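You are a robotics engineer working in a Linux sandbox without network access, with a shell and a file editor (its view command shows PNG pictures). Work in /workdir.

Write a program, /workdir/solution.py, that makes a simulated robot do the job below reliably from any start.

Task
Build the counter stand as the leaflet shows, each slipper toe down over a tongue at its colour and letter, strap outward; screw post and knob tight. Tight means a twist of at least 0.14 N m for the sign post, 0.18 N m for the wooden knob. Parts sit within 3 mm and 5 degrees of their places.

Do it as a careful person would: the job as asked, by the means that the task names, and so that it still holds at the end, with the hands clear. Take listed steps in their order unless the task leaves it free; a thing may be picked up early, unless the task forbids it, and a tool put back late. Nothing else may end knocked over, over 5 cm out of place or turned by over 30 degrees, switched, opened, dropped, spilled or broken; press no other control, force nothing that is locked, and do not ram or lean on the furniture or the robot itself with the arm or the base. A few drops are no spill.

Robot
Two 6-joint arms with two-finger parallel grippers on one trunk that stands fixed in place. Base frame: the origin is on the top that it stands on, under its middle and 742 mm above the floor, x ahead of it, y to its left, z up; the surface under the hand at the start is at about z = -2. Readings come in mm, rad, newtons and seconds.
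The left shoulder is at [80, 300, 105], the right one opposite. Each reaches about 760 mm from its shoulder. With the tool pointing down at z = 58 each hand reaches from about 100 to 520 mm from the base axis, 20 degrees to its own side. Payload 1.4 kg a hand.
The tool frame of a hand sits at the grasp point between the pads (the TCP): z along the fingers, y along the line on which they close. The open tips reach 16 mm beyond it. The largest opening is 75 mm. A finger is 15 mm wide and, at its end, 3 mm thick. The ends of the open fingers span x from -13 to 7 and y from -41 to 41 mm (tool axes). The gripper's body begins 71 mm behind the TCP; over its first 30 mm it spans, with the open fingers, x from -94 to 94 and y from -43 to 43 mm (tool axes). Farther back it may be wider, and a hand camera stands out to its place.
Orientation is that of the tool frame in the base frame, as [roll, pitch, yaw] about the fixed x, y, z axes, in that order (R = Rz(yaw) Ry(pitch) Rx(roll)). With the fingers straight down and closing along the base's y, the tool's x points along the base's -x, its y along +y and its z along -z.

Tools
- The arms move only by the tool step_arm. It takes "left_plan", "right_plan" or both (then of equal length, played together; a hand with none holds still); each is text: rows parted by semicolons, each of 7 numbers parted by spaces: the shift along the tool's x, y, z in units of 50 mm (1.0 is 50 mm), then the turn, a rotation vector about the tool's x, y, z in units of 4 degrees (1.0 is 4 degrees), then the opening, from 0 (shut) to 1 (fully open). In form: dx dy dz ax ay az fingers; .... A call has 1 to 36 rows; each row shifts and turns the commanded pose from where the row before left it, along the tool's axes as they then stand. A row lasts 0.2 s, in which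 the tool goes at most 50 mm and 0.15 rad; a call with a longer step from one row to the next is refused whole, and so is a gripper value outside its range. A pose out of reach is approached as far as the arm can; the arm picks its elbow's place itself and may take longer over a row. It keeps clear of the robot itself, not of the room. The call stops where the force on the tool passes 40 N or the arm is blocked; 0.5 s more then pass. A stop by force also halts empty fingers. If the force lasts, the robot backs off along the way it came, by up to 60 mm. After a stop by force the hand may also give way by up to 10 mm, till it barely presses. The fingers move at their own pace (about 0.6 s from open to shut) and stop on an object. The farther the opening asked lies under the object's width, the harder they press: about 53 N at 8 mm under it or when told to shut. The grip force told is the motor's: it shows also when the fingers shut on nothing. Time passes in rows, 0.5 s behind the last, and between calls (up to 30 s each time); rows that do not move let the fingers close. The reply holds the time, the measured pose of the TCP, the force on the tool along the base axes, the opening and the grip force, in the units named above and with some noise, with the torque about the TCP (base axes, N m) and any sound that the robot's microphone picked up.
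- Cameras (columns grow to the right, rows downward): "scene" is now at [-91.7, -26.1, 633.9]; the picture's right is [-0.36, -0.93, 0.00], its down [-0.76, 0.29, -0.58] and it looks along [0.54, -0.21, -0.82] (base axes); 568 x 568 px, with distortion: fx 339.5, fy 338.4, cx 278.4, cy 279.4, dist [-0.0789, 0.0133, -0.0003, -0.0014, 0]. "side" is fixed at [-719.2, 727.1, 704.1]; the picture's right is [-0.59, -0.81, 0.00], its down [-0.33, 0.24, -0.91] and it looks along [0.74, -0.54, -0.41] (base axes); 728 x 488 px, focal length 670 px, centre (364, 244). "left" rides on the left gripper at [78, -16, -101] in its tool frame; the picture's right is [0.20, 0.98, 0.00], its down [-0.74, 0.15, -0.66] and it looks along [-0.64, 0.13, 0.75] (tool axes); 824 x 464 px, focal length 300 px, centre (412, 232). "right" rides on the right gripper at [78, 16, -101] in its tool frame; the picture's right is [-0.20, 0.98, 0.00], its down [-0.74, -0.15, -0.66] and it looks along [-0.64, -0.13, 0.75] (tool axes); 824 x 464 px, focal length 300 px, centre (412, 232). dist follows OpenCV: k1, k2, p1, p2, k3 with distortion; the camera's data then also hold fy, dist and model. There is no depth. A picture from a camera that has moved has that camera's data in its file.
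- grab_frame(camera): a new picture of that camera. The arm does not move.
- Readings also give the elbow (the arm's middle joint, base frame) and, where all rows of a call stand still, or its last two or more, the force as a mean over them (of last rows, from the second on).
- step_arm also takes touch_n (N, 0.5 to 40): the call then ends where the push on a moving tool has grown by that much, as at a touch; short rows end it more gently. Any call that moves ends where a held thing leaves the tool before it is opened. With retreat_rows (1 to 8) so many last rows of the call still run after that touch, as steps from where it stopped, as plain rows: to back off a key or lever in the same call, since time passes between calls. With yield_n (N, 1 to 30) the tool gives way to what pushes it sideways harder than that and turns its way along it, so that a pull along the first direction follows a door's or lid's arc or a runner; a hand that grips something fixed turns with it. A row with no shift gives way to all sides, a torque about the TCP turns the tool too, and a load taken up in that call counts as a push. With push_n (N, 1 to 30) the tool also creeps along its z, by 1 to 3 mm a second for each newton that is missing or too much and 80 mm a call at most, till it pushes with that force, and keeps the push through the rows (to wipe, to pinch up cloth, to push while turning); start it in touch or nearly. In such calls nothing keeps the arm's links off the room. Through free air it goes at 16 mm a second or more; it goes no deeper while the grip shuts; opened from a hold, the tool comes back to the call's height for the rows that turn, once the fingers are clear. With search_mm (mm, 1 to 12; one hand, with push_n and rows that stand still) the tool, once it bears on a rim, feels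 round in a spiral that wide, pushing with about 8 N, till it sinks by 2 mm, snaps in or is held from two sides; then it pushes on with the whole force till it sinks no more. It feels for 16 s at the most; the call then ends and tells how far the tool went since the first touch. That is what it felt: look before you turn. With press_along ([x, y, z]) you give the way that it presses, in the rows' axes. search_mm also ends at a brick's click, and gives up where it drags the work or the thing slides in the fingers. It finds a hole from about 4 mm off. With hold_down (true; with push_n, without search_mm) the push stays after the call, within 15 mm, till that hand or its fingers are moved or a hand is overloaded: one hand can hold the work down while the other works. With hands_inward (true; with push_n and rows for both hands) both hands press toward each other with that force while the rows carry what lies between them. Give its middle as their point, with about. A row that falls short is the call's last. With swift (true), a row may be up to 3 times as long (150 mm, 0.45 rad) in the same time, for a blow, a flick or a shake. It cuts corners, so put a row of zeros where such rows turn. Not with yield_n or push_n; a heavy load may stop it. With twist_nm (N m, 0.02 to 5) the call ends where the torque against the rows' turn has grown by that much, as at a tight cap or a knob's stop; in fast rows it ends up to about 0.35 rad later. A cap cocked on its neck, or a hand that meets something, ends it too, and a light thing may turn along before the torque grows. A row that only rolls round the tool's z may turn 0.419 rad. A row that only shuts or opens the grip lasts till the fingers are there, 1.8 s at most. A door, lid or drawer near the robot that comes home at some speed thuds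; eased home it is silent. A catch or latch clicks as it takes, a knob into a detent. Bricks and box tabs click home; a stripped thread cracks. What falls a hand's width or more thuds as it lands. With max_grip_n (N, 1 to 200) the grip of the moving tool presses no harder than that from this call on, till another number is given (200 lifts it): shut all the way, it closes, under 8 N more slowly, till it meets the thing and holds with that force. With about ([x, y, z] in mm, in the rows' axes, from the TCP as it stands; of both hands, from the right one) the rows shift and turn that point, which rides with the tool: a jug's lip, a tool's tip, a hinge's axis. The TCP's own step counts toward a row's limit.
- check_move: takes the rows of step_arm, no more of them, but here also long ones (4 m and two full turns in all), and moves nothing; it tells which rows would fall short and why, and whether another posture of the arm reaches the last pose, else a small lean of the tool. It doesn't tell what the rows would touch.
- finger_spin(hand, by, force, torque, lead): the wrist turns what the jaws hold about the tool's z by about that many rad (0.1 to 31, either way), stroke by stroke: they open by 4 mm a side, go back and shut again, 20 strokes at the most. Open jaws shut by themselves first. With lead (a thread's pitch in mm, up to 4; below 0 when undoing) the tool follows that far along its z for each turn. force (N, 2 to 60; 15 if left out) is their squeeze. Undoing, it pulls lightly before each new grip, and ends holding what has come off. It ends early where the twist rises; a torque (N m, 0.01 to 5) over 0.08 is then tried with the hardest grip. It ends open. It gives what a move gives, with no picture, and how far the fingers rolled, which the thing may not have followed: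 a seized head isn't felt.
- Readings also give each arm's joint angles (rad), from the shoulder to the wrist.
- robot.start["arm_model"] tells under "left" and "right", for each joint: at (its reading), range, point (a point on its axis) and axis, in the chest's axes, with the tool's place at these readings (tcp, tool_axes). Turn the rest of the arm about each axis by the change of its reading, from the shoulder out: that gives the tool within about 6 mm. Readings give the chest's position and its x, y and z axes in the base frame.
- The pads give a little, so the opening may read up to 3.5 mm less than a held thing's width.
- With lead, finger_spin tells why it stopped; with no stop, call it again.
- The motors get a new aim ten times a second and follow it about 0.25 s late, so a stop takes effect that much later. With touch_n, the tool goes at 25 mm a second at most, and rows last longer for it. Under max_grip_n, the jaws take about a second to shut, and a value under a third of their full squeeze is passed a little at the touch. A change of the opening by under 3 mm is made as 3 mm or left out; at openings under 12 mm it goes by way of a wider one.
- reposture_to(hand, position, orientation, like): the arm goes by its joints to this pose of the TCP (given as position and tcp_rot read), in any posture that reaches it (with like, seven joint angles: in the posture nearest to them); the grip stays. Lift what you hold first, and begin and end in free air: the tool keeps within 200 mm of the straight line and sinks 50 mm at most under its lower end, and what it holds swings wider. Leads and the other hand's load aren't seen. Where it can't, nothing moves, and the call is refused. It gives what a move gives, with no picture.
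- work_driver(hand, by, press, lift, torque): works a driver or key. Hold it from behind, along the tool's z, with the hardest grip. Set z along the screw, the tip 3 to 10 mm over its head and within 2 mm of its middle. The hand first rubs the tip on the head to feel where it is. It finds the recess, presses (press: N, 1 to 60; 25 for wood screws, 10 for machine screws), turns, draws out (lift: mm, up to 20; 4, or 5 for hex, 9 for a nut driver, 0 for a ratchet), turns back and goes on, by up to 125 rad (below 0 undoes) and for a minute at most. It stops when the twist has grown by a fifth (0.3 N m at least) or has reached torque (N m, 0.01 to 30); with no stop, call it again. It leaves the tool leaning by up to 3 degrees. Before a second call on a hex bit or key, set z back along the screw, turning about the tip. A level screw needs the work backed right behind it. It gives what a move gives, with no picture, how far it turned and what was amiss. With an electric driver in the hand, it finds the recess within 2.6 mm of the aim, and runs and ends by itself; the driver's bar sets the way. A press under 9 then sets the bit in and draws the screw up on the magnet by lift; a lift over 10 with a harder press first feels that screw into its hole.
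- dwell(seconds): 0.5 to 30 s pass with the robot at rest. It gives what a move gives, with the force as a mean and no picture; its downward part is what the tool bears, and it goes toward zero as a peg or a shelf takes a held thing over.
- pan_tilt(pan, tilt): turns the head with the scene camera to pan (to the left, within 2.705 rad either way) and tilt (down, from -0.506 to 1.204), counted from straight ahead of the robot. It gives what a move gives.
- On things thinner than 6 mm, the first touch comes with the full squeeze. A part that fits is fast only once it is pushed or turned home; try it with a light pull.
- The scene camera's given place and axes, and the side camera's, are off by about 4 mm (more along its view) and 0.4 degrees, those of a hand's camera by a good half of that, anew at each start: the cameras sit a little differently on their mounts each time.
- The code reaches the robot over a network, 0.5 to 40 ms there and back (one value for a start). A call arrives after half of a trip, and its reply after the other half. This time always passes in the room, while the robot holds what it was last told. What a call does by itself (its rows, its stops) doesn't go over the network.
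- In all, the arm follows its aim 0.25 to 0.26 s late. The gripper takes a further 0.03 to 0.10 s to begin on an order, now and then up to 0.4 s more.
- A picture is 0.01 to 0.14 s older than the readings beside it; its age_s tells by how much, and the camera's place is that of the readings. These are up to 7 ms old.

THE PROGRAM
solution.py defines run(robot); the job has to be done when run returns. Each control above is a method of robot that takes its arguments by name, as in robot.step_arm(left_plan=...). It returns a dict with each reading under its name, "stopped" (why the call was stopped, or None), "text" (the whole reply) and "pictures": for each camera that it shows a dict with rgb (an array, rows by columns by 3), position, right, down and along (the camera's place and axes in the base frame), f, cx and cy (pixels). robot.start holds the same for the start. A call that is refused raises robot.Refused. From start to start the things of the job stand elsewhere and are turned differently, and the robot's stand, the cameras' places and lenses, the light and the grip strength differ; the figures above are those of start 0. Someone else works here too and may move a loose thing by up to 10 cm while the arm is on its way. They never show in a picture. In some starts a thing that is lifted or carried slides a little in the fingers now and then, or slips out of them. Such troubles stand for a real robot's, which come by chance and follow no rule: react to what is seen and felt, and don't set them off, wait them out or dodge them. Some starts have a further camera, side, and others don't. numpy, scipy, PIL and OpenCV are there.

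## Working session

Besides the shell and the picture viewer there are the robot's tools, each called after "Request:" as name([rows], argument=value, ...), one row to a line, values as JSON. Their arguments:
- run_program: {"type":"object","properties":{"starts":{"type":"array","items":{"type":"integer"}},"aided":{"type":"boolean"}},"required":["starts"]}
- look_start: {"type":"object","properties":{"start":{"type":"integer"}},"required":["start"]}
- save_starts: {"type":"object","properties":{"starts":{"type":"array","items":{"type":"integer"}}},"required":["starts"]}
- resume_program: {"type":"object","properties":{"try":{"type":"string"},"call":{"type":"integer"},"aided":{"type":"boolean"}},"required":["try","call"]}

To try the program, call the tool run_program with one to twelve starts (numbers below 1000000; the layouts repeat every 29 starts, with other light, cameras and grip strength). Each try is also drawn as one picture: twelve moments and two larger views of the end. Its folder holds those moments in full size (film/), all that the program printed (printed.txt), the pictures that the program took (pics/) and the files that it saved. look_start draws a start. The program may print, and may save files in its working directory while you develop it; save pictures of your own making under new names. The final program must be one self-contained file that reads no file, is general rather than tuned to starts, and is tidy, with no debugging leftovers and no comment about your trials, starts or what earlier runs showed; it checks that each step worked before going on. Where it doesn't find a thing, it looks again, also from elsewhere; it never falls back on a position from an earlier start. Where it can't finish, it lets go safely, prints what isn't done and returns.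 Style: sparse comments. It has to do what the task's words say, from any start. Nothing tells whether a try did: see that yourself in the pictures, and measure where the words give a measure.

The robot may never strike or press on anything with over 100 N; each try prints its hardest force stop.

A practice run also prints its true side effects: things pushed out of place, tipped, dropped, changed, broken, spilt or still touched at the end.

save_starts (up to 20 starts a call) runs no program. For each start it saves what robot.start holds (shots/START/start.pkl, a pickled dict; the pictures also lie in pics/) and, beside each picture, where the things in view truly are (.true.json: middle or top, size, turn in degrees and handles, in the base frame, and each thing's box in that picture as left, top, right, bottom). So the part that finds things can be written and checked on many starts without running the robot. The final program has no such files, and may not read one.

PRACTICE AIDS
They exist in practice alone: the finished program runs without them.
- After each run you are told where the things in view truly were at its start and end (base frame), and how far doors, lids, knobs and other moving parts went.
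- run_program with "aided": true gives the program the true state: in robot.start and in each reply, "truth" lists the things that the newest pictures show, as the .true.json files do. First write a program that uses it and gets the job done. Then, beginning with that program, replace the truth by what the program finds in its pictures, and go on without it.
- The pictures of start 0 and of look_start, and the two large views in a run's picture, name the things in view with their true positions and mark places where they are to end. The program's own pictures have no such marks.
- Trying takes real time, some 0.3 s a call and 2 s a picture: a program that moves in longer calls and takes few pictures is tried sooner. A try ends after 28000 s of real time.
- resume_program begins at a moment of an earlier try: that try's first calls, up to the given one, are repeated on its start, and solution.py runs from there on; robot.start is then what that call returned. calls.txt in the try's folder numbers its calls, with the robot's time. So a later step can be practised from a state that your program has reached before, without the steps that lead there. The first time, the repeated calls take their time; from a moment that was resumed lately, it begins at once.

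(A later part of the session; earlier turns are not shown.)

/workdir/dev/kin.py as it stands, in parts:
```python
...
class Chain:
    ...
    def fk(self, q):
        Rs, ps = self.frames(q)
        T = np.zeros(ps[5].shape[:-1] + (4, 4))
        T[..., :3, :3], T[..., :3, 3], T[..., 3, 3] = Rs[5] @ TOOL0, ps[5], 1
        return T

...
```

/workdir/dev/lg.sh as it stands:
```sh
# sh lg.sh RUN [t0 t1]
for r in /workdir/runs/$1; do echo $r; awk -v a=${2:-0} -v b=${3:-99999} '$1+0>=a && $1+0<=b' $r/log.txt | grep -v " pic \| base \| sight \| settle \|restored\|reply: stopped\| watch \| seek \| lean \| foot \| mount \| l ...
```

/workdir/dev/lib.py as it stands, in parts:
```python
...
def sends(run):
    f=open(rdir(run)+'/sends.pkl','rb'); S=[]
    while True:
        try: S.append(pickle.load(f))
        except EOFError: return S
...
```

Request:
run_program(starts=[3,11,26,6,16,21,10], aided=true)

```text
start 3: the program ran to its end; ended at 232 s after 126 calls; force stops 0; side effects: none; picture: runs/024_start3/film.png
truly, at the start (base frame, mm): stand base middle [366.0, -195.0, 13.0], turned 89.0 degrees; small orange right-foot slipper middle [363.0, -592.0, 17.0], turned 13.0 degrees; small orange left-foot slipper middle [423.0, 191.0, 17.0], turned -173.0 degrees; small purple right-foot slipper middle [177.0, 185.0, 17.0], turned 176.0 degrees; small purple left-foot slipper middle [581.0, -572.0, 17.0], turned 176.0 degrees; small teal right-foot slipper middle [116.0, -543.0, 17.0], turned -122.0 degrees; small teal left-foot slipper middle [311.0, 170.0, 17.0], turned -163.0 degrees; wooden tongue middle [151.0, -21.0, 59.0], turned -79.0 degrees; wooden tongue middle [184.0, -14.0, 59.0], turned -79.0 degrees; wooden tongue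 middle [223.0, -6.0, 59.0], turned -79.0 degrees; wooden tongue middle [268.0, 3.0, 59.0], turned -79.0 degrees; wooden tongue middle [308.0, 11.0, 59.0], turned -79.0 degrees; wooden tongue middle [341.0, 18.0, 59.0], turned -79.0 degrees; stand sign middle [343.0, -424.0, 18.0], turned -25.0 degrees; sign post middle [479.0, -396.0, 132.0], turned -80.0 degrees; wooden knob middle [554.0, -371.0, 7.0], turned 130.0 degrees
truly, at the end (base frame, mm): stand base middle [366.0, -195.0, 13.0], turned 89.0 degrees; small orange right-foot slipper middle [363.0, -592.0, 17.0], turned 13.0 degrees; small orange left-foot slipper middle [423.0, 191.0, 17.0], turned -173.0 degrees; small purple right-foot slipper middle [177.0, 185.0, 17.0], turned 176.0 degrees; small purple left-foot slipper middle [186.0, -418.0, 17.0], turned 160.0 degrees; small teal right-foot slipper middle [116.0, -543.0, 17.0], turned -122.0 degrees; small teal left-foot slipper middle [311.0, 170.0, 17.0], turned -163.0 degrees; wooden tongue middle [151.0, -21.0, 59.0], turned -79.0 degrees; wooden tongue middle [184.0, -14.0, 59.0], turned -79.0 degrees; wooden tongue middle [223.0, -6.0, 59.0], turned -79.0 degrees; wooden tongue middle [268.0, 3.0, 59.0], turned -79.0 degrees; wooden tongue middle [308.0, 11.0, 59.0], turned -79.0 degrees; wooden tongue middle [341.0, 18.0, 59.0], turned -79.0 degrees; stand sign middle [343.0, -424.0, 18.0], turned -25.0 degrees; sign post middle [479.0, -396.0, 132.0], turned -80.0 degrees; wooden knob middle [554.0, -371.0, 7.0], turned 130.0 degrees

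start 11: the program ran to its end; ended at 310 s after 153 calls; force stops 0; side effects: stand purple left on the floor; picture: runs/024_start11/film.png
truly, at the start (base frame, mm): stand base middle [362.0, -169.0, 15.0], turned -88.0 degrees; small orange right-foot slipper middle [436.0, -578.0, 19.0], turned -18.0 degrees; small orange left-foot slipper middle [436.0, 260.0, 19.0], turned -176.0 degrees; small purple right-foot slipper middle [173.0, 191.0, 19.0], turned -85.0 degrees; small purple left-foot slipper middle [677.0, -422.0, 19.0], turned -179.0 degrees; small teal right-foot slipper middle [142.0, -592.0, 19.0], turned 12.0 degrees; small teal left-foot slipper middle [335.0, 255.0, 19.0], turned 171.0 degrees; wooden tongue middle [257.0, 55.0, 61.0], turned -97.0 degrees; wooden tongue middle [291.0, 51.0, 61.0], turned -97.0 degrees; wooden tongue middle [331.0, 45.0, 61.0], turned -97.0 degrees; wooden tongue middle [376.0, 39.0, 61.0], turned -97.0 degrees; wooden tongue middle [416.0, 34.0, 61.0], turned -97.0 degrees; wooden tongue middle [450.0, 30.0, 61.0], turned -97.0 degrees; stand sign middle [159.0, -89.0, 20.0], turned 98.0 degrees; sign post middle [568.0, -232.0, 134.0], turned -48.0 degrees; wooden knob middle [339.0, -340.0, 9.0], turned 118.0 degrees
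truly, at the end (base frame, mm): stand base middle [362.0, -169.0, 15.0], turned -88.0 degrees; small orange right-foot slipper middle [436.0, -578.0, 19.0], turned -18.0 degrees; small orange left-foot slipper middle [436.0, 260.0, 19.0], turned -176.0 degrees; small purple right-foot slipper middle [173.0, 191.0, 19.0], turned -85.0 degrees; small purple left-foot slipper middle [306.0, 808.0, -721.0], turned -177.0 degrees; small teal right-foot slipper middle [142.0, -592.0, 19.0], turned 12.0 degrees; small teal left-foot slipper middle [335.0, 255.0, 19.0], turned 171.0 degrees; wooden tongue middle [257.0, 55.0, 61.0], turned -97.0 degrees; wooden tongue middle [291.0, 51.0, 61.0], turned -97.0 degrees; wooden tongue middle [331.0, 45.0, 61.0], turned -97.0 degrees; wooden tongue middle [376.0, 39.0, 61.0], turned -97.0 degrees; wooden tongue middle [416.0, 34.0, 61.0], turned -97.0 degrees; wooden tongue middle [450.0, 30.0, 61.0], turned -97.0 degrees; stand sign middle [159.0, -89.0, 20.0], turned 98.0 degrees; sign post middle [568.0, -232.0, 134.0], turned -48.0 degrees; wooden knob middle [339.0, -340.0, 9.0], turned 118.0 degrees

start 26: the program ran to its end; ended at 268 s after 146 calls; force stops 0; side effects: none; picture: runs/024_start26/film.png
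truly, at the start (base frame, mm): stand base middle [344.0, -181.0, 12.0], turned -104.0 degrees; small orange right-foot slipper middle [380.0, -563.0, 16.0], turned 0.0 degrees; small orange left-foot slipper middle [453.0, 214.0, 16.0], turned 176.0 degrees; small purple right-foot slipper middle [208.0, 178.0, 16.0], turned 4.0 degrees; small purple left-foot slipper middle [551.0, -552.0, 16.0], turned 162.0 degrees; small teal right-foot slipper middle [204.0, -550.0, 16.0], turned 38.0 degrees; small teal left-foot slipper middle [339.0, 166.0, 16.0], turned 174.0 degrees; wooden tongue middle [261.0, 22.0, 58.0], turned -88.0 degrees; wooden tongue middle [295.0, 24.0, 58.0], turned -88.0 degrees; wooden tongue middle [335.0, 25.0, 58.0], turned -88.0 degrees; wooden tongue middle [381.0, 27.0, 58.0], turned -88.0 degrees; wooden tongue middle [421.0, 29.0, 58.0], turned -88.0 degrees; wooden tongue middle [455.0, 30.0, 58.0], turned -88.0 degrees; stand sign middle [442.0, -391.0, 17.0], turned -21.0 degrees; sign post middle [553.0, -403.0, 131.0], turned -95.0 degrees; wooden knob middle [177.0, -416.0, 6.0], turned 115.0 degrees
truly, at the end (base frame, mm): stand base middle [344.0, -181.0, 12.0], turned -104.0 degrees; small orange right-foot slipper middle [380.0, -563.0, 16.0], turned 0.0 degrees; small orange left-foot slipper middle [453.0, 214.0, 16.0], turned 176.0 degrees; small purple right-foot slipper middle [208.0, 178.0, 16.0], turned 4.0 degrees; small purple left-foot slipper middle [585.0, -561.0, 16.0], turned 163.0 degrees; small teal right-foot slipper middle [204.0, -550.0, 16.0], turned 38.0 degrees; small teal left-foot slipper middle [339.0, 166.0, 16.0], turned 174.0 degrees; wooden tongue middle [261.0, 22.0, 58.0], turned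 -88.0 degrees; wooden tongue middle [295.0, 24.0, 58.0], turned -88.0 degrees; wooden tongue middle [335.0, 25.0, 58.0], turned -88.0 degrees; wooden tongue middle [381.0, 27.0, 58.0], turned -88.0 degrees; wooden tongue middle [421.0, 29.0, 58.0], turned -88.0 degrees; wooden tongue middle [455.0, 30.0, 58.0], turned -88.0 degrees; stand sign middle [442.0, -391.0, 17.0], turned -21.0 degrees; sign post middle [553.0, -403.0, 131.0], turned -95.0 degrees; wooden knob middle [177.0, -416.0, 6.0], turned 115.0 degrees
CRASH , line 1248, in follow
    if self.send(aims):
       ~~~~~~~~~^^^^^^
  File "solution.py", line 2559, in _send2
    r = _send(self, aims, rest, **o)
  File "solution.py", line 1172, in send
    self.lose()
    ~~~~~~~~~^^
  File "solution.py", line 1185, in lose
    raise Trouble("the %s slipped out of the fingers" % thing.name)
<run_path>.Trouble: the purple slipper 2 slipped out of the fingers

start 6: the program ran to its end; ended at 720 s after 370 calls; force stops 1, the hardest at 40 N; side effects: stand knob is still touched; picture: runs/024_start6/film.png
truly, at the start (base frame, mm): stand base middle [376.0, 105.0, 20.0], turned -90.0 degrees; small orange right-foot slipper middle [366.0, -208.0, 24.0], turned 2.0 degrees; small orange left-foot slipper middle [490.0, 437.0, 24.0], turned -176.0 degrees; small purple right-foot slipper middle [194.0, 447.0, 24.0], turned 89.0 degrees; small purple left-foot slipper middle [509.0, -249.0, 24.0], turned -13.0 degrees; small teal right-foot slipper middle [90.0, -116.0, 24.0], turned -83.0 degrees; small teal left-foot slipper middle [350.0, 491.0, 24.0], turned 169.0 degrees; wooden tongue middle [283.0, 288.0, 66.0], turned -90.0 degrees; wooden tongue middle [317.0, 287.0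, 66.0], turned -90.0 degrees; wooden tongue middle [357.0, 287.0, 66.0], turned -90.0 degrees; wooden tongue middle [403.0, 287.0, 66.0], turned -90.0 degrees; wooden tongue middle [443.0, 287.0, 66.0], turned -90.0 degrees; wooden tongue middle [477.0, 286.0, 66.0], turned -90.0 degrees; stand sign middle [612.0, -95.0, 25.0], turned -109.0 degrees; sign post middle [581.0, 29.0, 139.0], turned -117.0 degrees; wooden knob middle [181.0, -25.0, 14.0], turned 99.0 degrees
truly, at the end (base frame, mm): stand base middle [483.0, 110.0, 37.0], turned -130.0 degrees; small orange right-foot slipper middle [366.0, -208.0, 24.0], turned 2.0 degrees; small orange left-foot slipper middle [490.0, 437.0, 24.0], turned -176.0 degrees; small purple right-foot slipper middle [194.0, 447.0, 24.0], turned 89.0 degrees; small purple left-foot slipper middle [509.0, -249.0, 24.0], turned -13.0 degrees; small teal right-foot slipper middle [90.0, -116.0, 24.0], turned -83.0 degrees; small teal left-foot slipper middle [407.0, 509.0, 24.0], turned 168.0 degrees; wooden tongue middle [283.0, 288.0, 66.0], turned -90.0 degrees; wooden tongue middle [317.0, 287.0, 66.0], turned -90.0 degrees; wooden tongue middle [357.0, 287.0, 66.0], turned -90.0 degrees; wooden tongue middle [403.0, 287.0, 66.0], turned -90.0 degrees; wooden tongue middle [443.0, 287.0, 66.0], turned -90.0 degrees; wooden tongue middle [477.0, 286.0, 66.0], turned -90.0 degrees; stand sign middle [451.0, 112.0, 258.0], turned 49.0 degrees; sign post middle [464.0, 111.0, 169.0], turned -109.0 degrees; wooden knob middle [445.0, 113.0, 304.0], turned 117.0 degrees
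STOP knob out of the left arm's reach

start 16: the program ran to its end; ended at 300 s after 162 calls; force stops 0; side effects: none; picture: runs/024_start16/film.png
truly, at the start (base frame, mm): stand base middle [390.0, -157.0, 12.0], turned -90.0 degrees; small orange right-foot slipper middle [377.0, -538.0, 16.0], turned -10.0 degrees; small orange left-foot slipper middle [499.0, 162.0, 16.0], turned 179.0 degrees; small purple right-foot slipper middle [252.0, 275.0, 16.0], turned -18.0 degrees; small purple left-foot slipper middle [509.0, -565.0, 16.0], turned -7.0 degrees; small teal right-foot slipper middle [192.0, -475.0, 16.0], turned 113.0 degrees; small teal left-foot slipper middle [387.0, 247.0, 16.0], turned 173.0 degrees; wooden tongue middle [213.0, 38.0, 59.0], turned -87.0 degrees; wooden tongue middle [247.0, 40.0, 59.0], turned -87.0 degrees; wooden tongue middle [287.0, 42.0, 59.0], turned -87.0 degrees; wooden tongue middle [333.0, 45.0, 59.0], turned -87.0 degrees; wooden tongue middle [373.0, 47.0, 59.0], turned -87.0 degrees; wooden tongue middle [407.0, 49.0, 59.0], turned -87.0 degrees; stand sign middle [624.0, -176.0, 17.0], turned 38.0 degrees; sign post middle [600.0, -348.0, 132.0], turned -59.0 degrees; wooden knob middle [213.0, -237.0, 6.0], turned -109.0 degrees
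truly, at the end (base frame, mm): stand base middle [390.0, -157.0, 12.0], turned -90.0 degrees; small orange right-foot slipper middle [377.0, -538.0, 16.0], turned -10.0 degrees; small orange left-foot slipper middle [499.0, 162.0, 16.0], turned 179.0 degrees; small purple right-foot slipper middle [252.0, 275.0, 16.0], turned -18.0 degrees; small purple left-foot slipper middle [509.0, -565.0, 16.0], turned -7.0 degrees; small teal right-foot slipper middle [192.0, -475.0, 16.0], turned 113.0 degrees; small teal left-foot slipper middle [387.0, 247.0, 16.0], turned 173.0 degrees; wooden tongue middle [213.0, 38.0, 59.0], turned -87.0 degrees; wooden tongue middle [247.0, 40.0, 59.0], turned -87.0 degrees; wooden tongue middle [287.0, 42.0, 59.0], turned -87.0 degrees; wooden tongue middle [333.0, 45.0, 59.0], turned -87.0 degrees; wooden tongue middle [373.0, 47.0, 59.0], turned -87.0 degrees; wooden tongue middle [407.0, 49.0, 59.0], turned -87.0 degrees; stand sign middle [624.0, -176.0, 17.0], turned 38.0 degrees; sign post middle [390.0, -157.0, 151.0], turned -107.0 degrees; wooden knob middle [213.0, -237.0, 6.0], turned -109.0 degrees
STOP post no clear way for the right arm

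start 21: the program ran to its end; ended at 596 s after 312 calls; force stops 0; side effects: none; picture: runs/024_start21/film.png
truly, at the start (base frame, mm): stand base middle [418.0, 173.0, 16.0], turned -6.0 degrees; small orange right-foot slipper middle [368.0, -118.0, 20.0], turned -4.0 degrees; small orange left-foot slipper middle [520.0, 530.0, 20.0], turned -179.0 degrees; small purple right-foot slipper middle [163.0, 606.0, 20.0], turned 3.0 degrees; small purple left-foot slipper middle [487.0, -205.0, 20.0], turned -4.0 degrees; small teal right-foot slipper middle [220.0, -190.0, 20.0], turned -147.0 degrees; small teal left-foot slipper middle [368.0, 553.0, 20.0], turned 139.0 degrees; wooden tongue middle [302.0, 387.0, 62.0], turned -102.0 degrees; wooden tongue middle [335.0, 380.0, 62.0], turned -102.0 degrees; wooden tongue middle [374.0, 372.0, 62.0], turned -102.0 degrees; wooden tongue middle [419.0, 362.0, 62.0], turned -102.0 degrees; wooden tongue middle [458.0, 354.0, 62.0], turned -102.0 degrees; wooden tongue middle [491.0, 346.0, 62.0], turned -102.0 degrees; stand sign middle [116.0, 148.0, 21.0], turned -163.0 degrees; sign post middle [628.0, 92.0, 135.0], turned -58.0 degrees; wooden knob middle [228.0, 138.0, 10.0], turned -2.0 degrees
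truly, at the end (base frame, mm): stand base middle [417.0, 171.0, 16.0], turned -7.0 degrees; small orange right-foot slipper middle [368.0, -118.0, 20.0], turned -4.0 degrees; small orange left-foot slipper middle [520.0, 530.0, 20.0], turned -179.0 degrees; small purple right-foot slipper middle [163.0, 606.0, 20.0], turned 3.0 degrees; small purple left-foot slipper middle [487.0, -205.0, 20.0], turned -4.0 degrees; small teal right-foot slipper middle [220.0, -190.0, 20.0], turned -147.0 degrees; small teal left-foot slipper middle [368.0, 553.0, 20.0], turned 139.0 degrees; wooden tongue middle [302.0, 387.0, 62.0], turned -102.0 degrees; wooden tongue middle [335.0, 380.0, 62.0], turned -102.0 degrees; wooden tongue middle [374.0, 372.0, 62.0], turned -102.0 degrees; wooden tongue middle [419.0, 362.0, 62.0], turned -102.0 degrees; wooden tongue middle [458.0, 354.0, 62.0], turned -102.0 degrees; wooden tongue middle [491.0, 346.0, 62.0], turned -102.0 degrees; stand sign middle [416.0, 171.0, 239.0], turned 169.0 degrees; sign post middle [417.0, 171.0, 150.0], turned -3.0 degrees; wooden knob middle [417.0, 171.0, 285.0], turned -81.0 degrees
STOP knob no clear way for the left arm

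start 10: the program ran to its end; ended at 2357 s after 1282 calls; force stops 0; side effects: none; picture: runs/024_start10/film.png
truly, at the start (base frame, mm): stand base middle [551.0, -207.0, 18.0], turned 7.0 degrees; small orange right-foot slipper middle [373.0, -504.0, 22.0], turned 16.0 degrees; small orange left-foot slipper middle [445.0, 118.0, 22.0], turned -178.0 degrees; small purple right-foot slipper middle [183.0, 143.0, 22.0], turned 13.0 degrees; small purple left-foot slipper middle [608.0, -578.0, 22.0], turned 98.0 degrees; small teal right-foot slipper middle [170.0, -653.0, 22.0], turned 46.0 degrees; small teal left-foot slipper middle [324.0, 134.0, 22.0], turned -173.0 degrees; wooden tongue middle [173.0, -116.0, 64.0], turned -74.0 degrees; wooden tongue middle [205.0, -107.0, 64.0], turned -74.0 degrees; wooden tongue middle [244.0, -95.0, 64.0], turned -74.0 degrees; wooden tongue middle [288.0, -82.0, 64.0], turned -74.0 degrees; wooden tongue middle [326.0, -71.0, 64.0], turned -74.0 degrees; wooden tongue middle [359.0, -61.0, 64.0], turned -74.0 degrees; stand sign middle [253.0, -234.0, 23.0], turned -140.0 degrees; sign post middle [579.0, -414.0, 137.0], turned -73.0 degrees; wooden knob middle [277.0, -340.0, 12.0], turned 154.0 degrees
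truly, at the end (base frame, mm): stand base middle [552.0, -209.0, 18.0], turned 8.0 degrees; small orange right-foot slipper middle [373.0, -504.0, 22.0], turned 16.0 degrees; small orange left-foot slipper middle [445.0, 118.0, 22.0], turned -178.0 degrees; small purple right-foot slipper middle [183.0, 143.0, 22.0], turned 13.0 degrees; small purple left-foot slipper middle [608.0, -578.0, 22.0], turned 98.0 degrees; small teal right-foot slipper middle [170.0, -653.0, 22.0], turned 46.0 degrees; small teal left-foot slipper middle [324.0, 134.0, 22.0], turned -173.0 degrees; wooden tongue middle [173.0, -116.0, 64.0], turned -74.0 degrees; wooden tongue middle [205.0, -107.0, 64.0], turned -74.0 degrees; wooden tongue middle [244.0, -95.0, 64.0], turned -74.0 degrees; wooden tongue middle [288.0, -82.0, 64.0], turned -74.0 degrees; wooden tongue middle [326.0, -71.0, 64.0], turned -74.0 degrees; wooden tongue middle [359.0, -61.0, 64.0], turned -74.0 degrees; stand sign middle [553.0, -208.0, 241.0], turned -174.0 degrees; sign post middle [552.0, -209.0, 151.0], turned 15.0 degrees; wooden knob middle [263.0, -281.0, 12.0], turned 36.0 degrees
STOP knob no way to bring the knob to its place
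```

```bash
cd /workdir/dev; for s in 3 11 26; do sh lg.sh 024_start$s 150 | head -30; done; sh lg.sh 024_start6 150 | head -90
```

```text
/workdir/runs/024_start3
 164.6 True 2.08
 166.9 NOW [586.2 -556.3 -4.4] -1.46 32.83
 166.9 DRAG purple slipper 1 right 21.71 [-52.5 15.5 0.0] [0.62 0.30 -0.73] [586.2 -556.3 -4.4] [510.2 -537.9 -4.4] -1.46 -1.93
 182.5 True 3.20
 186.4 NOW [567.8 -542.1 -5.2] -1.24 5.95
 188.4 TAKE purple slipper 1 right grasp 153 [0.4 22.0 18.3] [0.00 0.64 -0.77] 64.00 cost 5.95 0.00
 210.0 closed 53.20 64.00 4.20 [0.1 0.1 -2.5] [0.3 0.6 1.8 0.0 -0.1 0.0]
 211.7 PUT DOWN purple slipper 1 [194.5 -416.0 -4.6] 0 2.16
/workdir/runs/024_start11
 176.3 CHECKPOINT 97 
 176.3 DRAG purple slipper 2 right 19.01 [-69.8 5.4 0.0] [0.64 -0.13 -0.76] [680.0 -427.3 -5.7] [578.4 -411.0 -5.7] -1.56 -2.25
 206.8 True 2.36
 214.0 NOW [636.7 -418.0 -5.5] -1.16 31.29
 214.0 DRAG purple slipper 2 right 18.57 [-83.7 17.3 0.0] [0.54 0.33 -0.77] [636.7 -418.0 -5.5] [525.6 -404.1 -5.5] -1.16 -1.72
 232.6 True 5.21
 236.4 NOW [580.3 -388.1 -6.0] -0.66 4.82
 238.8 TAKE purple slipper 2 right grasp 106 [0.4 -16.0 18.9] [0.00 0.50 -0.87] 57.00 cost 4.82 0.00
 255.5 closed 51.00 57.00 5.10 [-3.5 0.2 -2.4] [1.7 -1.0 1.7 -0.0 0.2 -0.2]
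 257.3 PASS purple slipper 2 to left 37 [0.4 -58.0 10.0] [0.00 0.00 1.00] 54.00 4.05 5.85
 277.6 closed 41.20 54.00 6.10 [0.7 0.5 -1.2] [0.48 0.84 -0.39 -0.10 -0.00 0.28]
 288.1 PUT DOWN purple slipper 2 [251.2 462.6 42.4] 2 4.77
 298.6    reply: heard thud
 299.7    reply: heard thud, thud
/workdir/runs/024_start26
 152.2 CHECKPOINT 92 
 152.2 DRAG purple slipper 2 right 22.52 [-31.5 -11.4 0.0] [0.63 0.41 -0.66] [534.2 -560.4 -6.5] [488.6 -564.2 -6.5] -1.90 -2.23
 170.1 True 2.72
 177.5 NOW [531.4 -560.0 -6.2] -1.89 32.95
 177.5 DRAG purple slipper 2 right 24.91 [-7.8 -67.4 -0.0] [0.73 0.12 -0.68] [531.4 -560.0 -6.2] [534.4 -629.7 -6.2] -1.89 -1.67
 196.2 True 2.41
 203.8 NOW [530.5 -578.9 -6.1] -1.86 32.35
 206.0 TAKE purple slipper 2 right grasp 298 [-1.4 -54.1 26.8] [-0.10 0.25 -0.96] 65.00 cost 32.35 0.00
 223.4 closed 1.60 54 7.80 [0.4 -2.6 2.6] [-1.2 2.2 -5.1 -0.5 0.0 0.2]
 228.1 TAKE purple slipper 2 right grasp 330 [2.4 -49.3 27.0] [-0.10 0.38 -0.92] 65.00 cost 33.05 0.00
 238.9 TAKE purple slipper 2 right grasp 387 [7.5 -50.9 25.5] [-0.26 0.06 -0.96] 65.00 cost 35.12 1.00
 257.7 closed 47.20 54 4.70 [1.2 -0.9 -1.5] [-0.9 -1.7 -1.6 0.5 -0.2 0.0]
 259.4 PUT DOWN purple slipper 2 [159.6 -10.0 -7.6] 0 6.46
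 268.4 right stopped in row 7 (right hand): the held thing left the tool; the commanded pose is now the measured one
 268.4 Traceback (most recent call last):
/workdir/runs/024_start6
 155.9 CHECKPOINT 94 
 155.9 CHECKPOINT 94 post
 159.7 TAKE post left grasp 131 [0.0 0.0 174.0] [0.75 -0.43 -0.50] 25 cost 1.44 0.00
 171.8 closed 23.80 25 52.30 [2.4 -0.9 -2.8] [-2.6 -0.7 -0.2 -0.0 -0.2 -0.2]
 183.5 feel 1 4
 191.5 seat 0 [-4.5 -5.6 0.5] [1.7 -2.6 4.7]
 193.2 feel 1 4
 202.6 seat 1 [4.6 -0.0 -0.3] [0.5 -3.5 3.7]
 204.3 feel 1 4
 213.7 seat 2 [-0.8 -7.1 -0.3] [0.0 -0.9 5.8]
 215.4 feel 1 4
 223.4 seat 3 [5.0 -1.4 -7.6] [5.4 -3.4 2.5]
 223.4 seated? [0.7 1.6 -7.8]
 231.1 thread -108.00 -2.22 0.66 [-8.5 -1.9 -7.1]
 234.6 SCREW left [-0.87 0.00 -0.50] -54.00 -186.00
 255.5 stroke 0.37 None 131.78 24.00 [-0.03 -0.15 0.00] [-5.8 -0.8 -0.7]
 270.8 stroke 0.73 None 131.69 24.00 [0.17 0.08 0.02] [-3.0 -1.7 0.2]
 286.0 stroke 1.10 None 131.83 24.00 [0.10 -0.10 0.03] [-6.1 -0.7 -0.2]
 300.5 stroke 1.46 None 132.00 24.00 [0.12 0.07 0.05] [-6.1 -1.3 0.7]
 315.4 stroke 1.83 None 131.90 24.00 [0.04 0.00 0.05] [-2.8 -0.2 0.2]
 329.5 stroke 2.20 None 131.69 24.00 [0.12 0.09 0.01] [-4.0 -1.5 -0.2]
 344.4 stroke 2.56 None 131.71 24.00 [0.05 0.09 0.04] [-3.5 -1.2 -0.6]
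 358.4 stroke 2.93 None 131.78 24.00 [0.05 0.07 0.02] [-4.4 -2.5 -0.2]
 372.5 stroke 3.30 None 132.02 24.00 [0.03 0.10 -0.01] [-4.5 -1.0 -0.4]
 385.9 left stopped in row 18 (left hand): the torque grew by the amount asked; the commanded pose is now the measured one
 385.9 stroke 3.63 stopped in row 18 (left hand): the torque grew by the amount asked; the commanded pose is now the measured one 121.65 24.00 [0.11 -
 393.7 left stopped in row 3 (left hand): the torque grew by the amount asked; the commanded pose is now the measured one
 393.7 stroke 3.68 stopped in row 3 (left hand): the torque grew by the amount asked; the commanded pose is now the measured one 3.88 24.00 [0.14 0.01
 399.9 MOUNTED post [-0.01 0.00 0.07 -0.02 0.01 0.00]
 401.3 TRUE sign post 0 [0.0 0.0 125.0] yaw -9.00 tilt 0
 401.3 CHECKPOINT 190 sign
 402.5 TAKE sign right grasp 410 [40.0 0.0 42.0] [0.72 -0.26 -0.64] 40 cost 29.43 0.00
 416.6 closed 19.20 20 51.80 [5.1 4.0 -4.5] [-0.7 0.9 -2.0 0.1 0.2 0.1]
 418.4 PUT DOWN sign [266.4 -343.6 -1.8] 0 4.05
 432.0 DESYNC right [18.0 -23.3 -22.0 57.8 -2.9 16.0]
 445.9 TAKE sign left grasp 331 [40.0 0.0 34.0] [-0.77 0.00 -0.64] 20 cost 3.05 0.00
 449.9 DESYNC right [8.5 -4.5 24.7 -22.6 -11.6 8.9]
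 455.9 DESYNC left [9.8 5.4 -28.0 34.4 -2.5 -2.1]
 463.4 closed 19.40 20 51.90 [-1.1 0.7 -1.9] [-1.5 -0.4 1.2 0.1 -0.2 -0.2]
 479.3 feel 1 4
 488.3 seat 0 [1.4 0.2 -13.5] [2.7 -1.5 1.8]
 488.3 seated? [1.2 0.3 -12.0]
 492.4 sign down [-3.4 0.2 41.3] [-3.5 1.7 11.5]
 495.5 sign down [-4.4 0.2 39.9] [-5.1 3.8 10.3]
 498.6 sign down [-4.4 0.2 39.3] [-4.9 2.5 10.1]
 501.8 sign down [-4.5 0.3 38.8] [-6.0 2.9 9.0]
 505.0 MOUNTED sign [0.44 -0.14 0.63 0.03 -0.08 0.08]
 505.0 sign off 60.08
 514.0 closed 19.40 20 51.60 [-1.7 -1.8 -1.4] [-1.3 -0.1 0.4 -0.1 -0.4 0.1]
 522.0 MOUNTED sign [-0.10 -0.52 0.48 0.27 0.06 -0.73]
 522.0 sign off -0.59
 523.6 TRUE stand sign 2 [-1.0 1.0 215.0] yaw -1.00 tilt 0
 523.6 TRUE sign post 0 [0.0 0.0 125.0] yaw -9.00 tilt 0
 523.6 CHECKPOINT 259 knob
 524.7 TAKE knob left grasp 225 [0.0 0.0 22.0] [-0.00 -0.71 -0.71] 32 cost 6.22 0.00
 538.0 closed 30.20 32 51.80 [-1.9 -0.4 -0.6] [-2.1 -0.1 0.9 -0.0 -0.2 0.2]
 553.2 feel 1 3
 562.0 seat 0 [-1.3 -0.3 -3.2] [3.0 0.2 4.3]
 562.0 seated? [-0.7 0.2 -2.3]
 564.1 feel 1 3
 572.2 seat 1 [2.1 -1.0 -3.5] [1.7 -4.4 8.3]
 572.2 seated? [0.3 -0.3 -2.5]
 574.2 feel 1 3
 583.0 seat 2 [2.1 -1.2 -4.0] [2.0 -2.8 6.1]
 583.0 seated? [-0.0 0.0 -2.5]
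 585.1 feel 1 3
 593.1 seat 3 [-1.7 0.3 -3.1] [3.6 -0.9 6.1]
 593.1 seated? [-0.3 0.3 -2.3]
 595.2 feel 1 3
 603.9 seat 4 [2.3 -0.9 -3.5] [1.1 -2.8 4.5]
 603.9 seated? [0.6 -0.1 -2.4]
 606.1 feel 1 3
 614.0 seat 5 [1.2 -0.7 -4.1] [3.0 -2.4 5.8]
 614.0 seated? [0.8 0.1 -2.5]
 616.0 DESYNC left [-2.6 -8.3 47.9 -17.6 6.4 -16.4]
 616.7 feel 1 3
 625.5 seat 6 [-1.6 0.2 -4.9] [4.5 0.8 3.8]
 625.5 seated? [0.1 0.3 -2.4]
 627.6 feel 1 3
 635.6 seat 7 [1.7 -0.5 -3.3] [2.9 -2.0 6.2]
 635.6 seated? [0.9 -0.2 -2.6]
 635.6 TROUBLE out of the left arm's reach
 637.7 PUT DOWN knob [237.8 -232.7 -1.7] 0 6.96
 669.3 TAKE knob left grasp 225 [0.0 0.0 22.0] [-0.00 -0.71 -0.71] 32 cost 6.16 0.00
 680.5 closed 30.20 32 52.70 [-3.3 1.3 -2.6] [-1.1 1.2 0.1 -0.0 -0.2 0.0]
 696.8 feel 1 4
 704.9 seat 0 [1.0 0.0 -3.6] [2.6 -1.1 4.5]
 704.9 seated? [0.6 0.4 -2.9]
 708.6 TROUBLE out of the left arm's reach
```

```bash
cd /workdir/dev; sed -i 's/| cut -c1-150/| sed "s,; the commanded pose is now the measured one,,; s,(.* hand): ,," | cut -c1-150/' lg.sh; sh lg.sh 024_start16 150 | grep -v "stroke.*None" | head -24;  sh lg.sh 024_start21 150 | grep -v "stroke.*None\|feel" | head -60; sh lg.sh 024_start10 150 | grep -v "stroke.*None\|feel" | head -60
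```

```text
/workdir/runs/024_start16
 153.9 CHECKPOINT 93 
 153.9 CHECKPOINT 93 post
 157.4 TAKE post right grasp 147 [0.0 0.0 174.0] [0.87 -0.00 -0.50] 25 cost 1.44 0.00
 169.2 closed 23.70 25 60.20 [-0.8 0.9 -2.1] [-0.96 0.73 0.17 -0.13 -0.01 0.05]
 180.8 feel 1 4
 188.8 seat 0 [1.1 0.9 -1.3] [3.6 -0.6 4.7]
 190.5 feel 1 4
 199.4 seat 1 [6.3 4.3 -1.1] [0.2 -1.0 3.6]
 201.2 feel 1 4
 209.9 seat 2 [0.5 -2.3 -0.9] [0.7 0.4 4.6]
 211.7 feel 1 4
 219.7 seat 3 [0.4 2.1 -1.0] [1.2 -1.4 3.5]
 221.4 feel 1 4
 229.4 seat 4 [-0.7 1.5 -1.3] [2.5 -0.5 4.5]
 231.2 feel 1 4
 239.8 seat 5 [4.8 2.2 -1.7] [2.4 -1.6 5.1]
 241.5 feel 1 4
 250.2 seat 6 [0.5 -6.8 -1.2] [-0.4 -0.2 3.5]
 252.0 feel 1 4
 260.7 seat 7 [-0.4 2.6 -1.3] [2.0 -1.8 3.9]
 262.4 feel 1 4
 270.2 seat 8 [5.7 -1.9 -8.4] [7.2 2.9 2.4]
 270.2 seated? [-2.5 -0.2 -8.0]
/workdir/runs/024_start21
 169.4 CHECKPOINT 96 
 169.4 CHECKPOINT 96 post
 173.3 TAKE post left grasp 131 [0.0 0.0 174.0] [0.75 -0.43 -0.50] 25 cost 1.46 0.00
 186.6 closed 23.80 25 49.80 [-0.3 -0.9 -2.7] [-1.3 -0.6 -0.6 0.0 -0.1 0.1]
 209.1 seat 0 [-2.5 -4.4 -0.7] [1.2 -2.8 5.5]
 220.2 seat 1 [3.4 1.4 -0.9] [1.2 -3.3 5.4]
 231.2 seat 2 [-3.8 2.5 -7.3] [-1.9 -0.8 5.0]
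 231.2 seated? [1.1 -0.5 -6.9]
 238.9 thread -108.00 -1.19 0.69 [-5.3 -2.4 -6.0]
 242.9 SCREW right [-1.00 0.00 -0.00] -54.00 -186.00
 285.2 DESYNC right [6.2 -21.5 34.0 -31.8 -14.9 15.4]
 340.9 DESYNC right [8.2 -15.9 13.6 -29.3 -13.0 18.9]
 355.2 DESYNC right [5.8 -15.3 20.8 -31.6 -11.0 21.8]
 395.4 DESYNC right [6.0 -11.1 13.2 -31.2 -12.3 23.7]
 398.7 right stopped in row 3 the torque grew by the amount asked
 398.7 stroke 3.71 stopped in row 3 the torque grew by the amount asked 13.86 23.90 [0.03 -0.09 -0.23] [-7.3 -5.7 0.5]
 404.6 right stopped in row 3 the torque grew by the amount asked
 404.6 stroke 3.76 stopped in row 3 the torque grew by the amount asked 6.56 23.80 [-0.10 -0.10 -0.27] [-8.5 -6.4 -0.4]
 411.3 MOUNTED post [0.01 -0.01 0.21 0.01 0.02 -0.00]
 412.6 TRUE sign post 0 [0.0 0.0 126.0] yaw 4.00 tilt 0
 412.6 CHECKPOINT 198 sign
 413.7 TAKE sign left grasp 37 [-40.0 0.0 34.0] [0.00 0.00 -1.00] 20 cost 5.22 0.00
 434.8 closed 19.20 20 49.80 [6.0 -3.5 -4.9] [4.7 -2.6 -2.8 0.5 0.5 0.8]
 436.6 PASS sign to right 341 [40.0 0.0 34.0] [-0.98 0.00 0.17] 20 4.46 5.92
 442.0 DESYNC left [-27.9 -16.9 -0.6 -2.1 3.7 -9.2]
 448.8 DESYNC right [-20.4 -26.5 1.8 -10.9 25.9 -23.8]
 453.5 closed 19.40 20 50.10 [0.1 -0.6 -1.8] [0.1 -0.5 -1.6 -0.2 -0.1 -0.2]
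 482.4 seat 0 [-0.1 1.8 -15.1] [1.3 3.1 -0.3]
 482.4 seated? [-1.4 0.9 -17.5]
 486.3 sign down [-0.8 0.5 1.5] [1.5 -1.1 1.4]
 489.4 MOUNTED sign [0.2 0.4 1.4 -0.5 -0.2 -0.7]
 489.4 sign off -0.71
 490.7 TRUE stand sign 3 [-1.0 -0.1 215.0] yaw 0.00 tilt 0
 490.7 TRUE sign post 0 [0.0 0.0 126.0] yaw 4.00 tilt 0
 490.7 CHECKPOINT 246 knob
 491.8 TAKE knob left grasp 351 [0.0 0.0 22.0] [0.68 0.18 -0.71] 32 cost 5.97 0.00
 513.9 closed 30.40 32 49.00 [-0.6 -1.0 -1.4] [-0.7 -0.8 -1.1 0.0 -0.1 -0.2]
 539.4 seat 0 [1.2 0.5 -4.5] [3.0 -1.2 5.6]
 539.4 seated? [0.9 0.3 -3.1]
 539.4 TROUBLE out of the left arm's reach
 552.8 seat 0 [1.2 0.2 -3.9] [2.4 -2.5 5.6]
 552.8 seated? [0.9 0.2 -3.2]
 552.8 TROUBLE out of the left arm's reach
 555.1 PUT DOWN knob [208.6 35.4 -4.7] 0 1.20
 555.1 TROUBLE no clear way for the left arm
 572.5 seat 0 [0.4 1.1 -4.6] [3.0 -1.5 4.8]
 572.5 seated? [0.3 0.4 -3.4]
 578.3 thread -60.00 1.76 1.39 [-5.3 -1.8 -7.8]
 580.2 TROUBLE out of the left arm's reach
 581.2 TAKE knob right grasp 71 [0.0 0.0 22.0] [-0.71 0.71 0.00] 32 cost 1.40 0.00
 581.2 TROUBLE no clear way for the left arm
 584.7 TAKE knob right grasp 71 [0.0 0.0 22.0] [-0.71 0.71 0.00] 32 cost 1.40 0.00
 584.7 TROUBLE no clear way for the left arm
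 588.1 TRUE stand sign 3 [-1.0 -0.1 215.0] yaw -4.00 tilt 0
 588.1 TRUE sign post 0 [0.0 0.0 126.0] yaw 4.00 tilt 0
 588.1 TRUE wooden knob 0 [0.0 0.0 261.0] yaw -14.00 tilt 0
/workdir/runs/024_start10
 163.8 CHECKPOINT 96 
 163.8 CHECKPOINT 96 post
 167.1 TAKE post right grasp 133 [0.0 0.0 174.0] [0.84 -0.48 -0.26] 25 cost 1.34 0.00
 178.5 closed 23.80 25 52.00 [-0.2 0.4 -1.1] [-0.31 0.44 -0.96 -0.13 -0.05 0.09]
 199.8 seat 0 [-1.0 -4.8 -8.6] [4.4 1.1 4.4]
 199.8 seated? [-1.0 -4.5 -8.4]
 214.1 thread -108.00 -1.97 0.29 [-6.0 -4.9 -4.3]
 218.1 SCREW right [-0.97 0.00 -0.26] -108.00 -240.00
 247.7 DESYNC right [4.7 -28.9 38.1 -42.5 -9.4 23.0]
 262.1 DESYNC right [4.6 -32.5 43.8 -47.8 -10.7 25.4]
 292.8 DESYNC right [5.0 -28.8 34.8 -46.4 -9.7 30.5]
 321.0 DESYNC right [6.4 -25.6 30.0 -35.6 -11.7 25.3]
 335.5 DESYNC right [5.9 -29.1 36.8 -41.9 -9.8 28.5]
 349.6 DESYNC right [5.6 -30.7 40.2 -44.1 -9.1 27.2]
 379.4 DESYNC right [5.8 -26.7 32.8 -31.6 -9.9 19.9]
 382.7 right stopped in row 3 the torque grew by the amount asked
 382.7 stroke 3.71 stopped in row 3 the torque grew by the amount asked 14.63 23.80 [-0.09 0.11 -0.04] [-3.7 1.1 -0.3]
 385.5 DESYNC right [5.6 12.5 -38.6 47.7 -2.7 -34.9]
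 388.3 right stopped in row 3 the torque grew by the amount asked
 388.3 stroke 3.76 stopped in row 3 the torque grew by the amount asked 1.53 23.50 [-0.09 0.12 -0.14] [-5.5 4.2 -1.2]
 394.3 MOUNTED post [-0.03 -0.19 -0.52 0.06 0.01 -0.01]
 395.6 TRUE sign post 0 [0.0 0.0 125.0] yaw 7.00 tilt 0
 395.6 CHECKPOINT 192 sign
 396.8 TAKE sign right grasp 173 [0.0 0.0 34.0] [0.00 0.00 -1.00] 20 cost 5.41 0.00
 411.0 closed 19.70 20 52.30 [1.1 0.3 -2.6] [1.2 0.3 -0.4 -0.1 0.0 -0.1]
 412.7 PASS sign to left 360 [40.0 0.0 25.0] [-0.50 0.87 0.00] 50 5.06 6.41
 426.6 DESYNC left [-8.4 -18.3 1.4 34.3 -3.1 3.9]
 431.3 closed 49.30 50 51.50 [-0.09 -0.10 -0.86] [-0.08 0.77 -0.80 0.15 0.14 -0.10]
 459.5 seat 0 [-1.7 -0.4 -28.2] [0.00 -0.50 -0.30]
 459.5 seated? [0.3 -0.5 -28.5]
 462.9 sign down [-0.1 0.4 -1.3] [0.3 0.1 1.1]
 466.1 MOUNTED sign [0.8 -0.0 0.0 0.1 -0.1 -3.6]
 466.1 sign off -3.60
 483.1 closed 19.40 20 51.70 [-1.1 -0.7 -2.6] [-2.5 -0.4 -1.6 -0.1 -0.4 0.3]
 487.9 MOUNTED sign [-0.1 0.0 -0.3 -0.1 -0.1 -1.2]
 487.9 sign off -2.04
 494.6 closed 19.40 20 52.10 [-2.2 -0.5 -2.0] [-2.3 -0.1 -0.8 -0.1 -0.3 0.3]
 499.0 MOUNTED sign [-0.13 -0.01 0.27 0.26 0.35 0.35]
 499.0 sign off -0.25
 500.3 TRUE stand sign 1 [1.1 0.9 215.0] yaw -2.00 tilt 0
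 500.3 TRUE sign post 0 [0.0 0.0 125.0] yaw 7.00 tilt 0
 500.3 CHECKPOINT 262 knob
 501.5 TAKE knob right grasp 381 [0.0 0.0 22.0] [0.18 0.18 -0.97] 32 cost 20.45 0.00
 515.6 closed 30.30 32 52.30 [-0.8 -1.7 -1.6] [-0.78 0.04 -0.36 0.19 0.11 -0.26]
 517.4 PUT DOWN knob [302.3 -288.3 2.0] 0 50.76
 539.3 TAKE knob right grasp 291 [0.0 0.0 22.0] [0.22 -0.13 -0.97] 32 cost 20.43 0.00
 548.2 closed 30.90 32 51.60 [-1.6 -1.5 -2.6] [-0.23 0.16 -0.11 0.05 -0.25 -0.21]
 550.0 PUT DOWN knob [278.1 -289.3 2.2] 0 50.75
 576.0 TAKE knob right grasp 273 [0.0 0.0 22.0] [0.18 -0.18 -0.97] 32 cost 20.45 0.00
 584.3 closed 30.90 32 52.10 [-1.0 -0.3 -1.4] [-0.6 -0.5 -1.2 -0.1 0.2 -0.0]
 586.0 PUT DOWN knob [256.4 -276.0 2.3] 0 50.74
 608.5 TAKE knob right grasp 399 [0.0 0.0 22.0] [0.13 0.22 -0.97] 32 cost 20.47 0.00
 617.5 closed 30.90 32 52.20 [0.4 -0.6 -2.5] [0.02 0.80 -0.28 -0.02 0.18 -0.24]
 619.2 PUT DOWN knob [290.2 -276.0 2.4] 0 50.74
 639.7 TAKE knob right grasp 273 [0.0 0.0 22.0] [0.18 -0.18 -0.97] 32 cost 20.44 0.00
 650.1 closed 30.90 32 53.30 [-1.8 -0.4 -2.0] [-0.2 1.2 -0.9 0.1 -0.1 0.1]
 651.8 PUT DOWN knob [265.3 -269.2 2.4] 0 50.74
 675.6 TAKE knob right grasp 273 [0.0 0.0 22.0] [0.18 -0.18 -0.97] 32 cost 20.46 0.00
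 687.7 closed 30.90 32 52.00 [-2.5 -0.2 -1.6] [-0.23 0.36 -0.35 -0.09 -0.10 0.05]
```

```bash
cd /workdir/dev; ls ../runs/024_start11/film | tail -5; tail -12 ../runs/024_start11/calls.txt | cut -c1-200; python3 - <<'EOF'
from lib import *
for s in sends('024_start11')[-9:]: print(s['n'],s['arm'],len(s['aims']),s['gap'],s['F'],s['o'],s['stop'],Chain(s['arm']).fk(s['reading'])[:3,3],Chain(s['arm']).fk(s['reading'])[:3,2], 'thud' in s['text'])
EOF
```

```text
07_149s.png
08_176s.png
09_227s.png
10_265s.png
11_310s.png
142 288.1 s step_arm
143 288.1 s grab_frame
144 288.2 s grab_frame
145 289.0 s check_move
146 296.0 s step_arm
147 298.6 s step_arm
148 299.7 s step_arm
149 301.9 s step_arm
150 301.9 s check_move
151 304.7 s step_arm
152 304.7 s check_move
153 309.7 s step_arm
140 right 0 73.1 [1.9 0.3 0.8] {} None [434.59  25.8  240.32] [-0.03  0.92 -0.38] False
141 left 0 42.2 [-1.8  1.8 -0.4] {'max_grip_n': 6.5} None [414.52  26.61 260.52] [ 0.34 -0.94  0.03] False
142 right 7 73.1 [-0.6  0.4 -2.5] {} None [437.25 -25.7  262.32] [-0.02  0.92 -0.38] False
146 left 31 42.0 [3.4 1.1 2. ] {} None [287.38 494.6   82.29] [ 0.29  0.25 -0.92] False
147 left 9 42.0 [ 0.3 -0.2  3. ] {} None [287.81 494.53  51.48] [ 0.3   0.25 -0.92] False
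148 left 0 64.0 [0.6 0.1 2.4] {} None [287.9  494.32  51.07] [ 0.3   0.25 -0.92] True
149 left 7 64.0 [ 1.4 -0.2 -1.4] {} None [271.91 482.63  93.01] [ 0.29  0.25 -0.92] True
151 left 10 64.0 [ 2.3 -0.9 -3.3] {} None [139.73 512.1  335.49] [ 0.26  0.74 -0.62] False
153 right 21 73.1 [ 0.9  0.7 -2.4] {} None [ 146.19 -513.76  337.81] [ 0.3  -0.74 -0.61] False
```

```bash
cd /workdir/dev; awk '$1+0>=175 && $1+0<=290' ../runs/024_start16/log.txt | grep -v " pic \| base \|feel" | cut -c1-120 | head -48; grep " pic " ../runs/024_start16/log.txt | tail -8
```

```text
 175.8 watch 901 328 1.71
 178.8   sight post right True 53 0.91 21 [-0.6 1.0 0.3 0.4 -0.3 -0.1 0.1] 0.76
 178.8   sight post left True 92 0.95 11 [0.9 -1.4 -0.0 -0.6 -0.8 -0.2 -0.4] 4.92
 180.8   sight post right True 54 0.93 9 [-0.53 0.40 -0.18 0.19 0.14 0.00 0.05] 0.49
 180.8   sight post left True 97 0.97 8 [-1.0 -0.5 0.1 -0.2 0.2 -0.0 -0.4] 1.92
 188.8 seat 0 [1.1 0.9 -1.3] [3.6 -0.6 4.7]
 190.5   sight post right True 54 0.93 9 [-2.7 0.3 0.1 0.1 0.8 -0.0 0.1] 0.70
 190.5   sight post left True 95 0.95 9 [-2.4 -0.3 0.1 -0.1 0.7 -0.0 -0.4] 1.83
 199.4 seat 1 [6.3 4.3 -1.1] [0.2 -1.0 3.6]
 201.2   sight post right True 52 0.83 9 [-2.0 0.0 0.0 0.1 0.6 -0.0 0.1] 0.62
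 201.2   sight post left True 95 0.95 9 [-3.7 -0.9 0.1 -0.1 1.1 -0.1 -0.6] 5.75
 209.9 seat 2 [0.5 -2.3 -0.9] [0.7 0.4 4.6]
 211.7   sight post right True 52 0.90 9 [-1.2 0.2 -0.1 0.1 0.3 -0.0 0.1] 0.36
 211.7   sight post left True 95 0.95 9 [-4.2 0.2 0.0 -0.0 1.3 -0.0 -0.5] 3.91
 219.7 seat 3 [0.4 2.1 -1.0] [1.2 -1.4 3.5]
 221.4   sight post right True 52 0.92 9 [-0.66 -0.18 -0.10 -0.02 0.18 0.00 0.06] 0.22
 221.4   sight post left True 96 0.94 9 [-2.8 -0.2 0.1 -0.1 0.9 -0.0 -0.5] 3.20
 229.4 seat 4 [-0.7 1.5 -1.3] [2.5 -0.5 4.5]
 231.2   sight post right True 54 0.92 9 [1.3 -0.2 -0.1 -0.0 -0.4 0.0 0.0] 0.30
 231.2   sight post left True 97 0.96 9 [-3.0 -0.2 0.1 -0.0 0.9 -0.1 -0.4] 2.83
 239.8 seat 5 [4.8 2.2 -1.7] [2.4 -1.6 5.1]
 241.5   sight post right True 52 0.91 9 [-1.7 -0.5 0.0 -0.2 0.5 -0.0 0.1] 0.47
 241.5   sight post left True 96 0.97 9 [-4.3 0.2 0.1 0.1 1.3 -0.1 -0.5] 3.69
 250.2 seat 6 [0.5 -6.8 -1.2] [-0.4 -0.2 3.5]
 252.0   sight post right True 53 0.92 9 [0.10 -0.41 -0.08 -0.13 -0.06 -0.00 0.06] 0.25
 252.0   sight post left True 98 0.93 8 [-3.3 -0.5 0.1 -0.0 1.0 -0.1 -0.5] 4.56
 260.7 seat 7 [-0.4 2.6 -1.3] [2.0 -1.8 3.9]
 262.4   sight post right True 53 0.92 9 [0.42 -0.30 -0.06 -0.09 -0.17 -0.00 0.08] 0.26
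 262.4   sight post left True 97 0.95 8 [-3.3 0.2 0.0 0.0 1.0 -0.0 -0.5] 3.00
 270.2 seat 8 [5.7 -1.9 -8.4] [7.2 2.9 2.4]
 270.2   sight post right True 51 0.81 9 [-8.5 0.3 0.6 0.2 2.4 -0.1 0.4] 6.93
 270.2   sight post left True 102 0.97 9 [-1.7 1.9 -0.3 0.0 0.3 -0.0 -0.4] 14.21
 270.2 seated? [-2.5 -0.2 -8.0]
 278.1 thread -120.00 -1.95 0.22 [-1.1 -8.3 -8.3]
 281.2 SCREW right [-0.87 0.00 -0.50] 0.00 -132.00
 287.1 TROUBLE no clear way for the right arm
 287.1 SCREW right [-0.87 0.00 -0.50] 0.00 -132.00
 287.1 TROUBLE no clear way for the right arm
 287.1 SCREW right [-0.87 0.00 -0.50] 0.00 -132.00
 287.1 TROUBLE no clear way for the right arm
 287.1 SCREW right [-0.87 0.00 -0.50] 0.00 -132.00
 287.1 TROUBLE no clear way for the right arm
 287.1 SCREW right [-0.87 0.00 -0.50] 0.00 -132.00
 287.1 TROUBLE no clear way for the right arm
 287.1 SCREW right [-0.87 0.00 -0.50] 0.00 -132.00
 287.1 TROUBLE no clear way for the right arm
 241.5   pic 139 right post
 241.5   pic 140 left post
 252.0   pic 144 right post
 252.0   pic 145 left post
 262.4   pic 149 right post
 262.4   pic 150 left post
 270.2   pic 152 right post
 270.2   pic 153 left post
```

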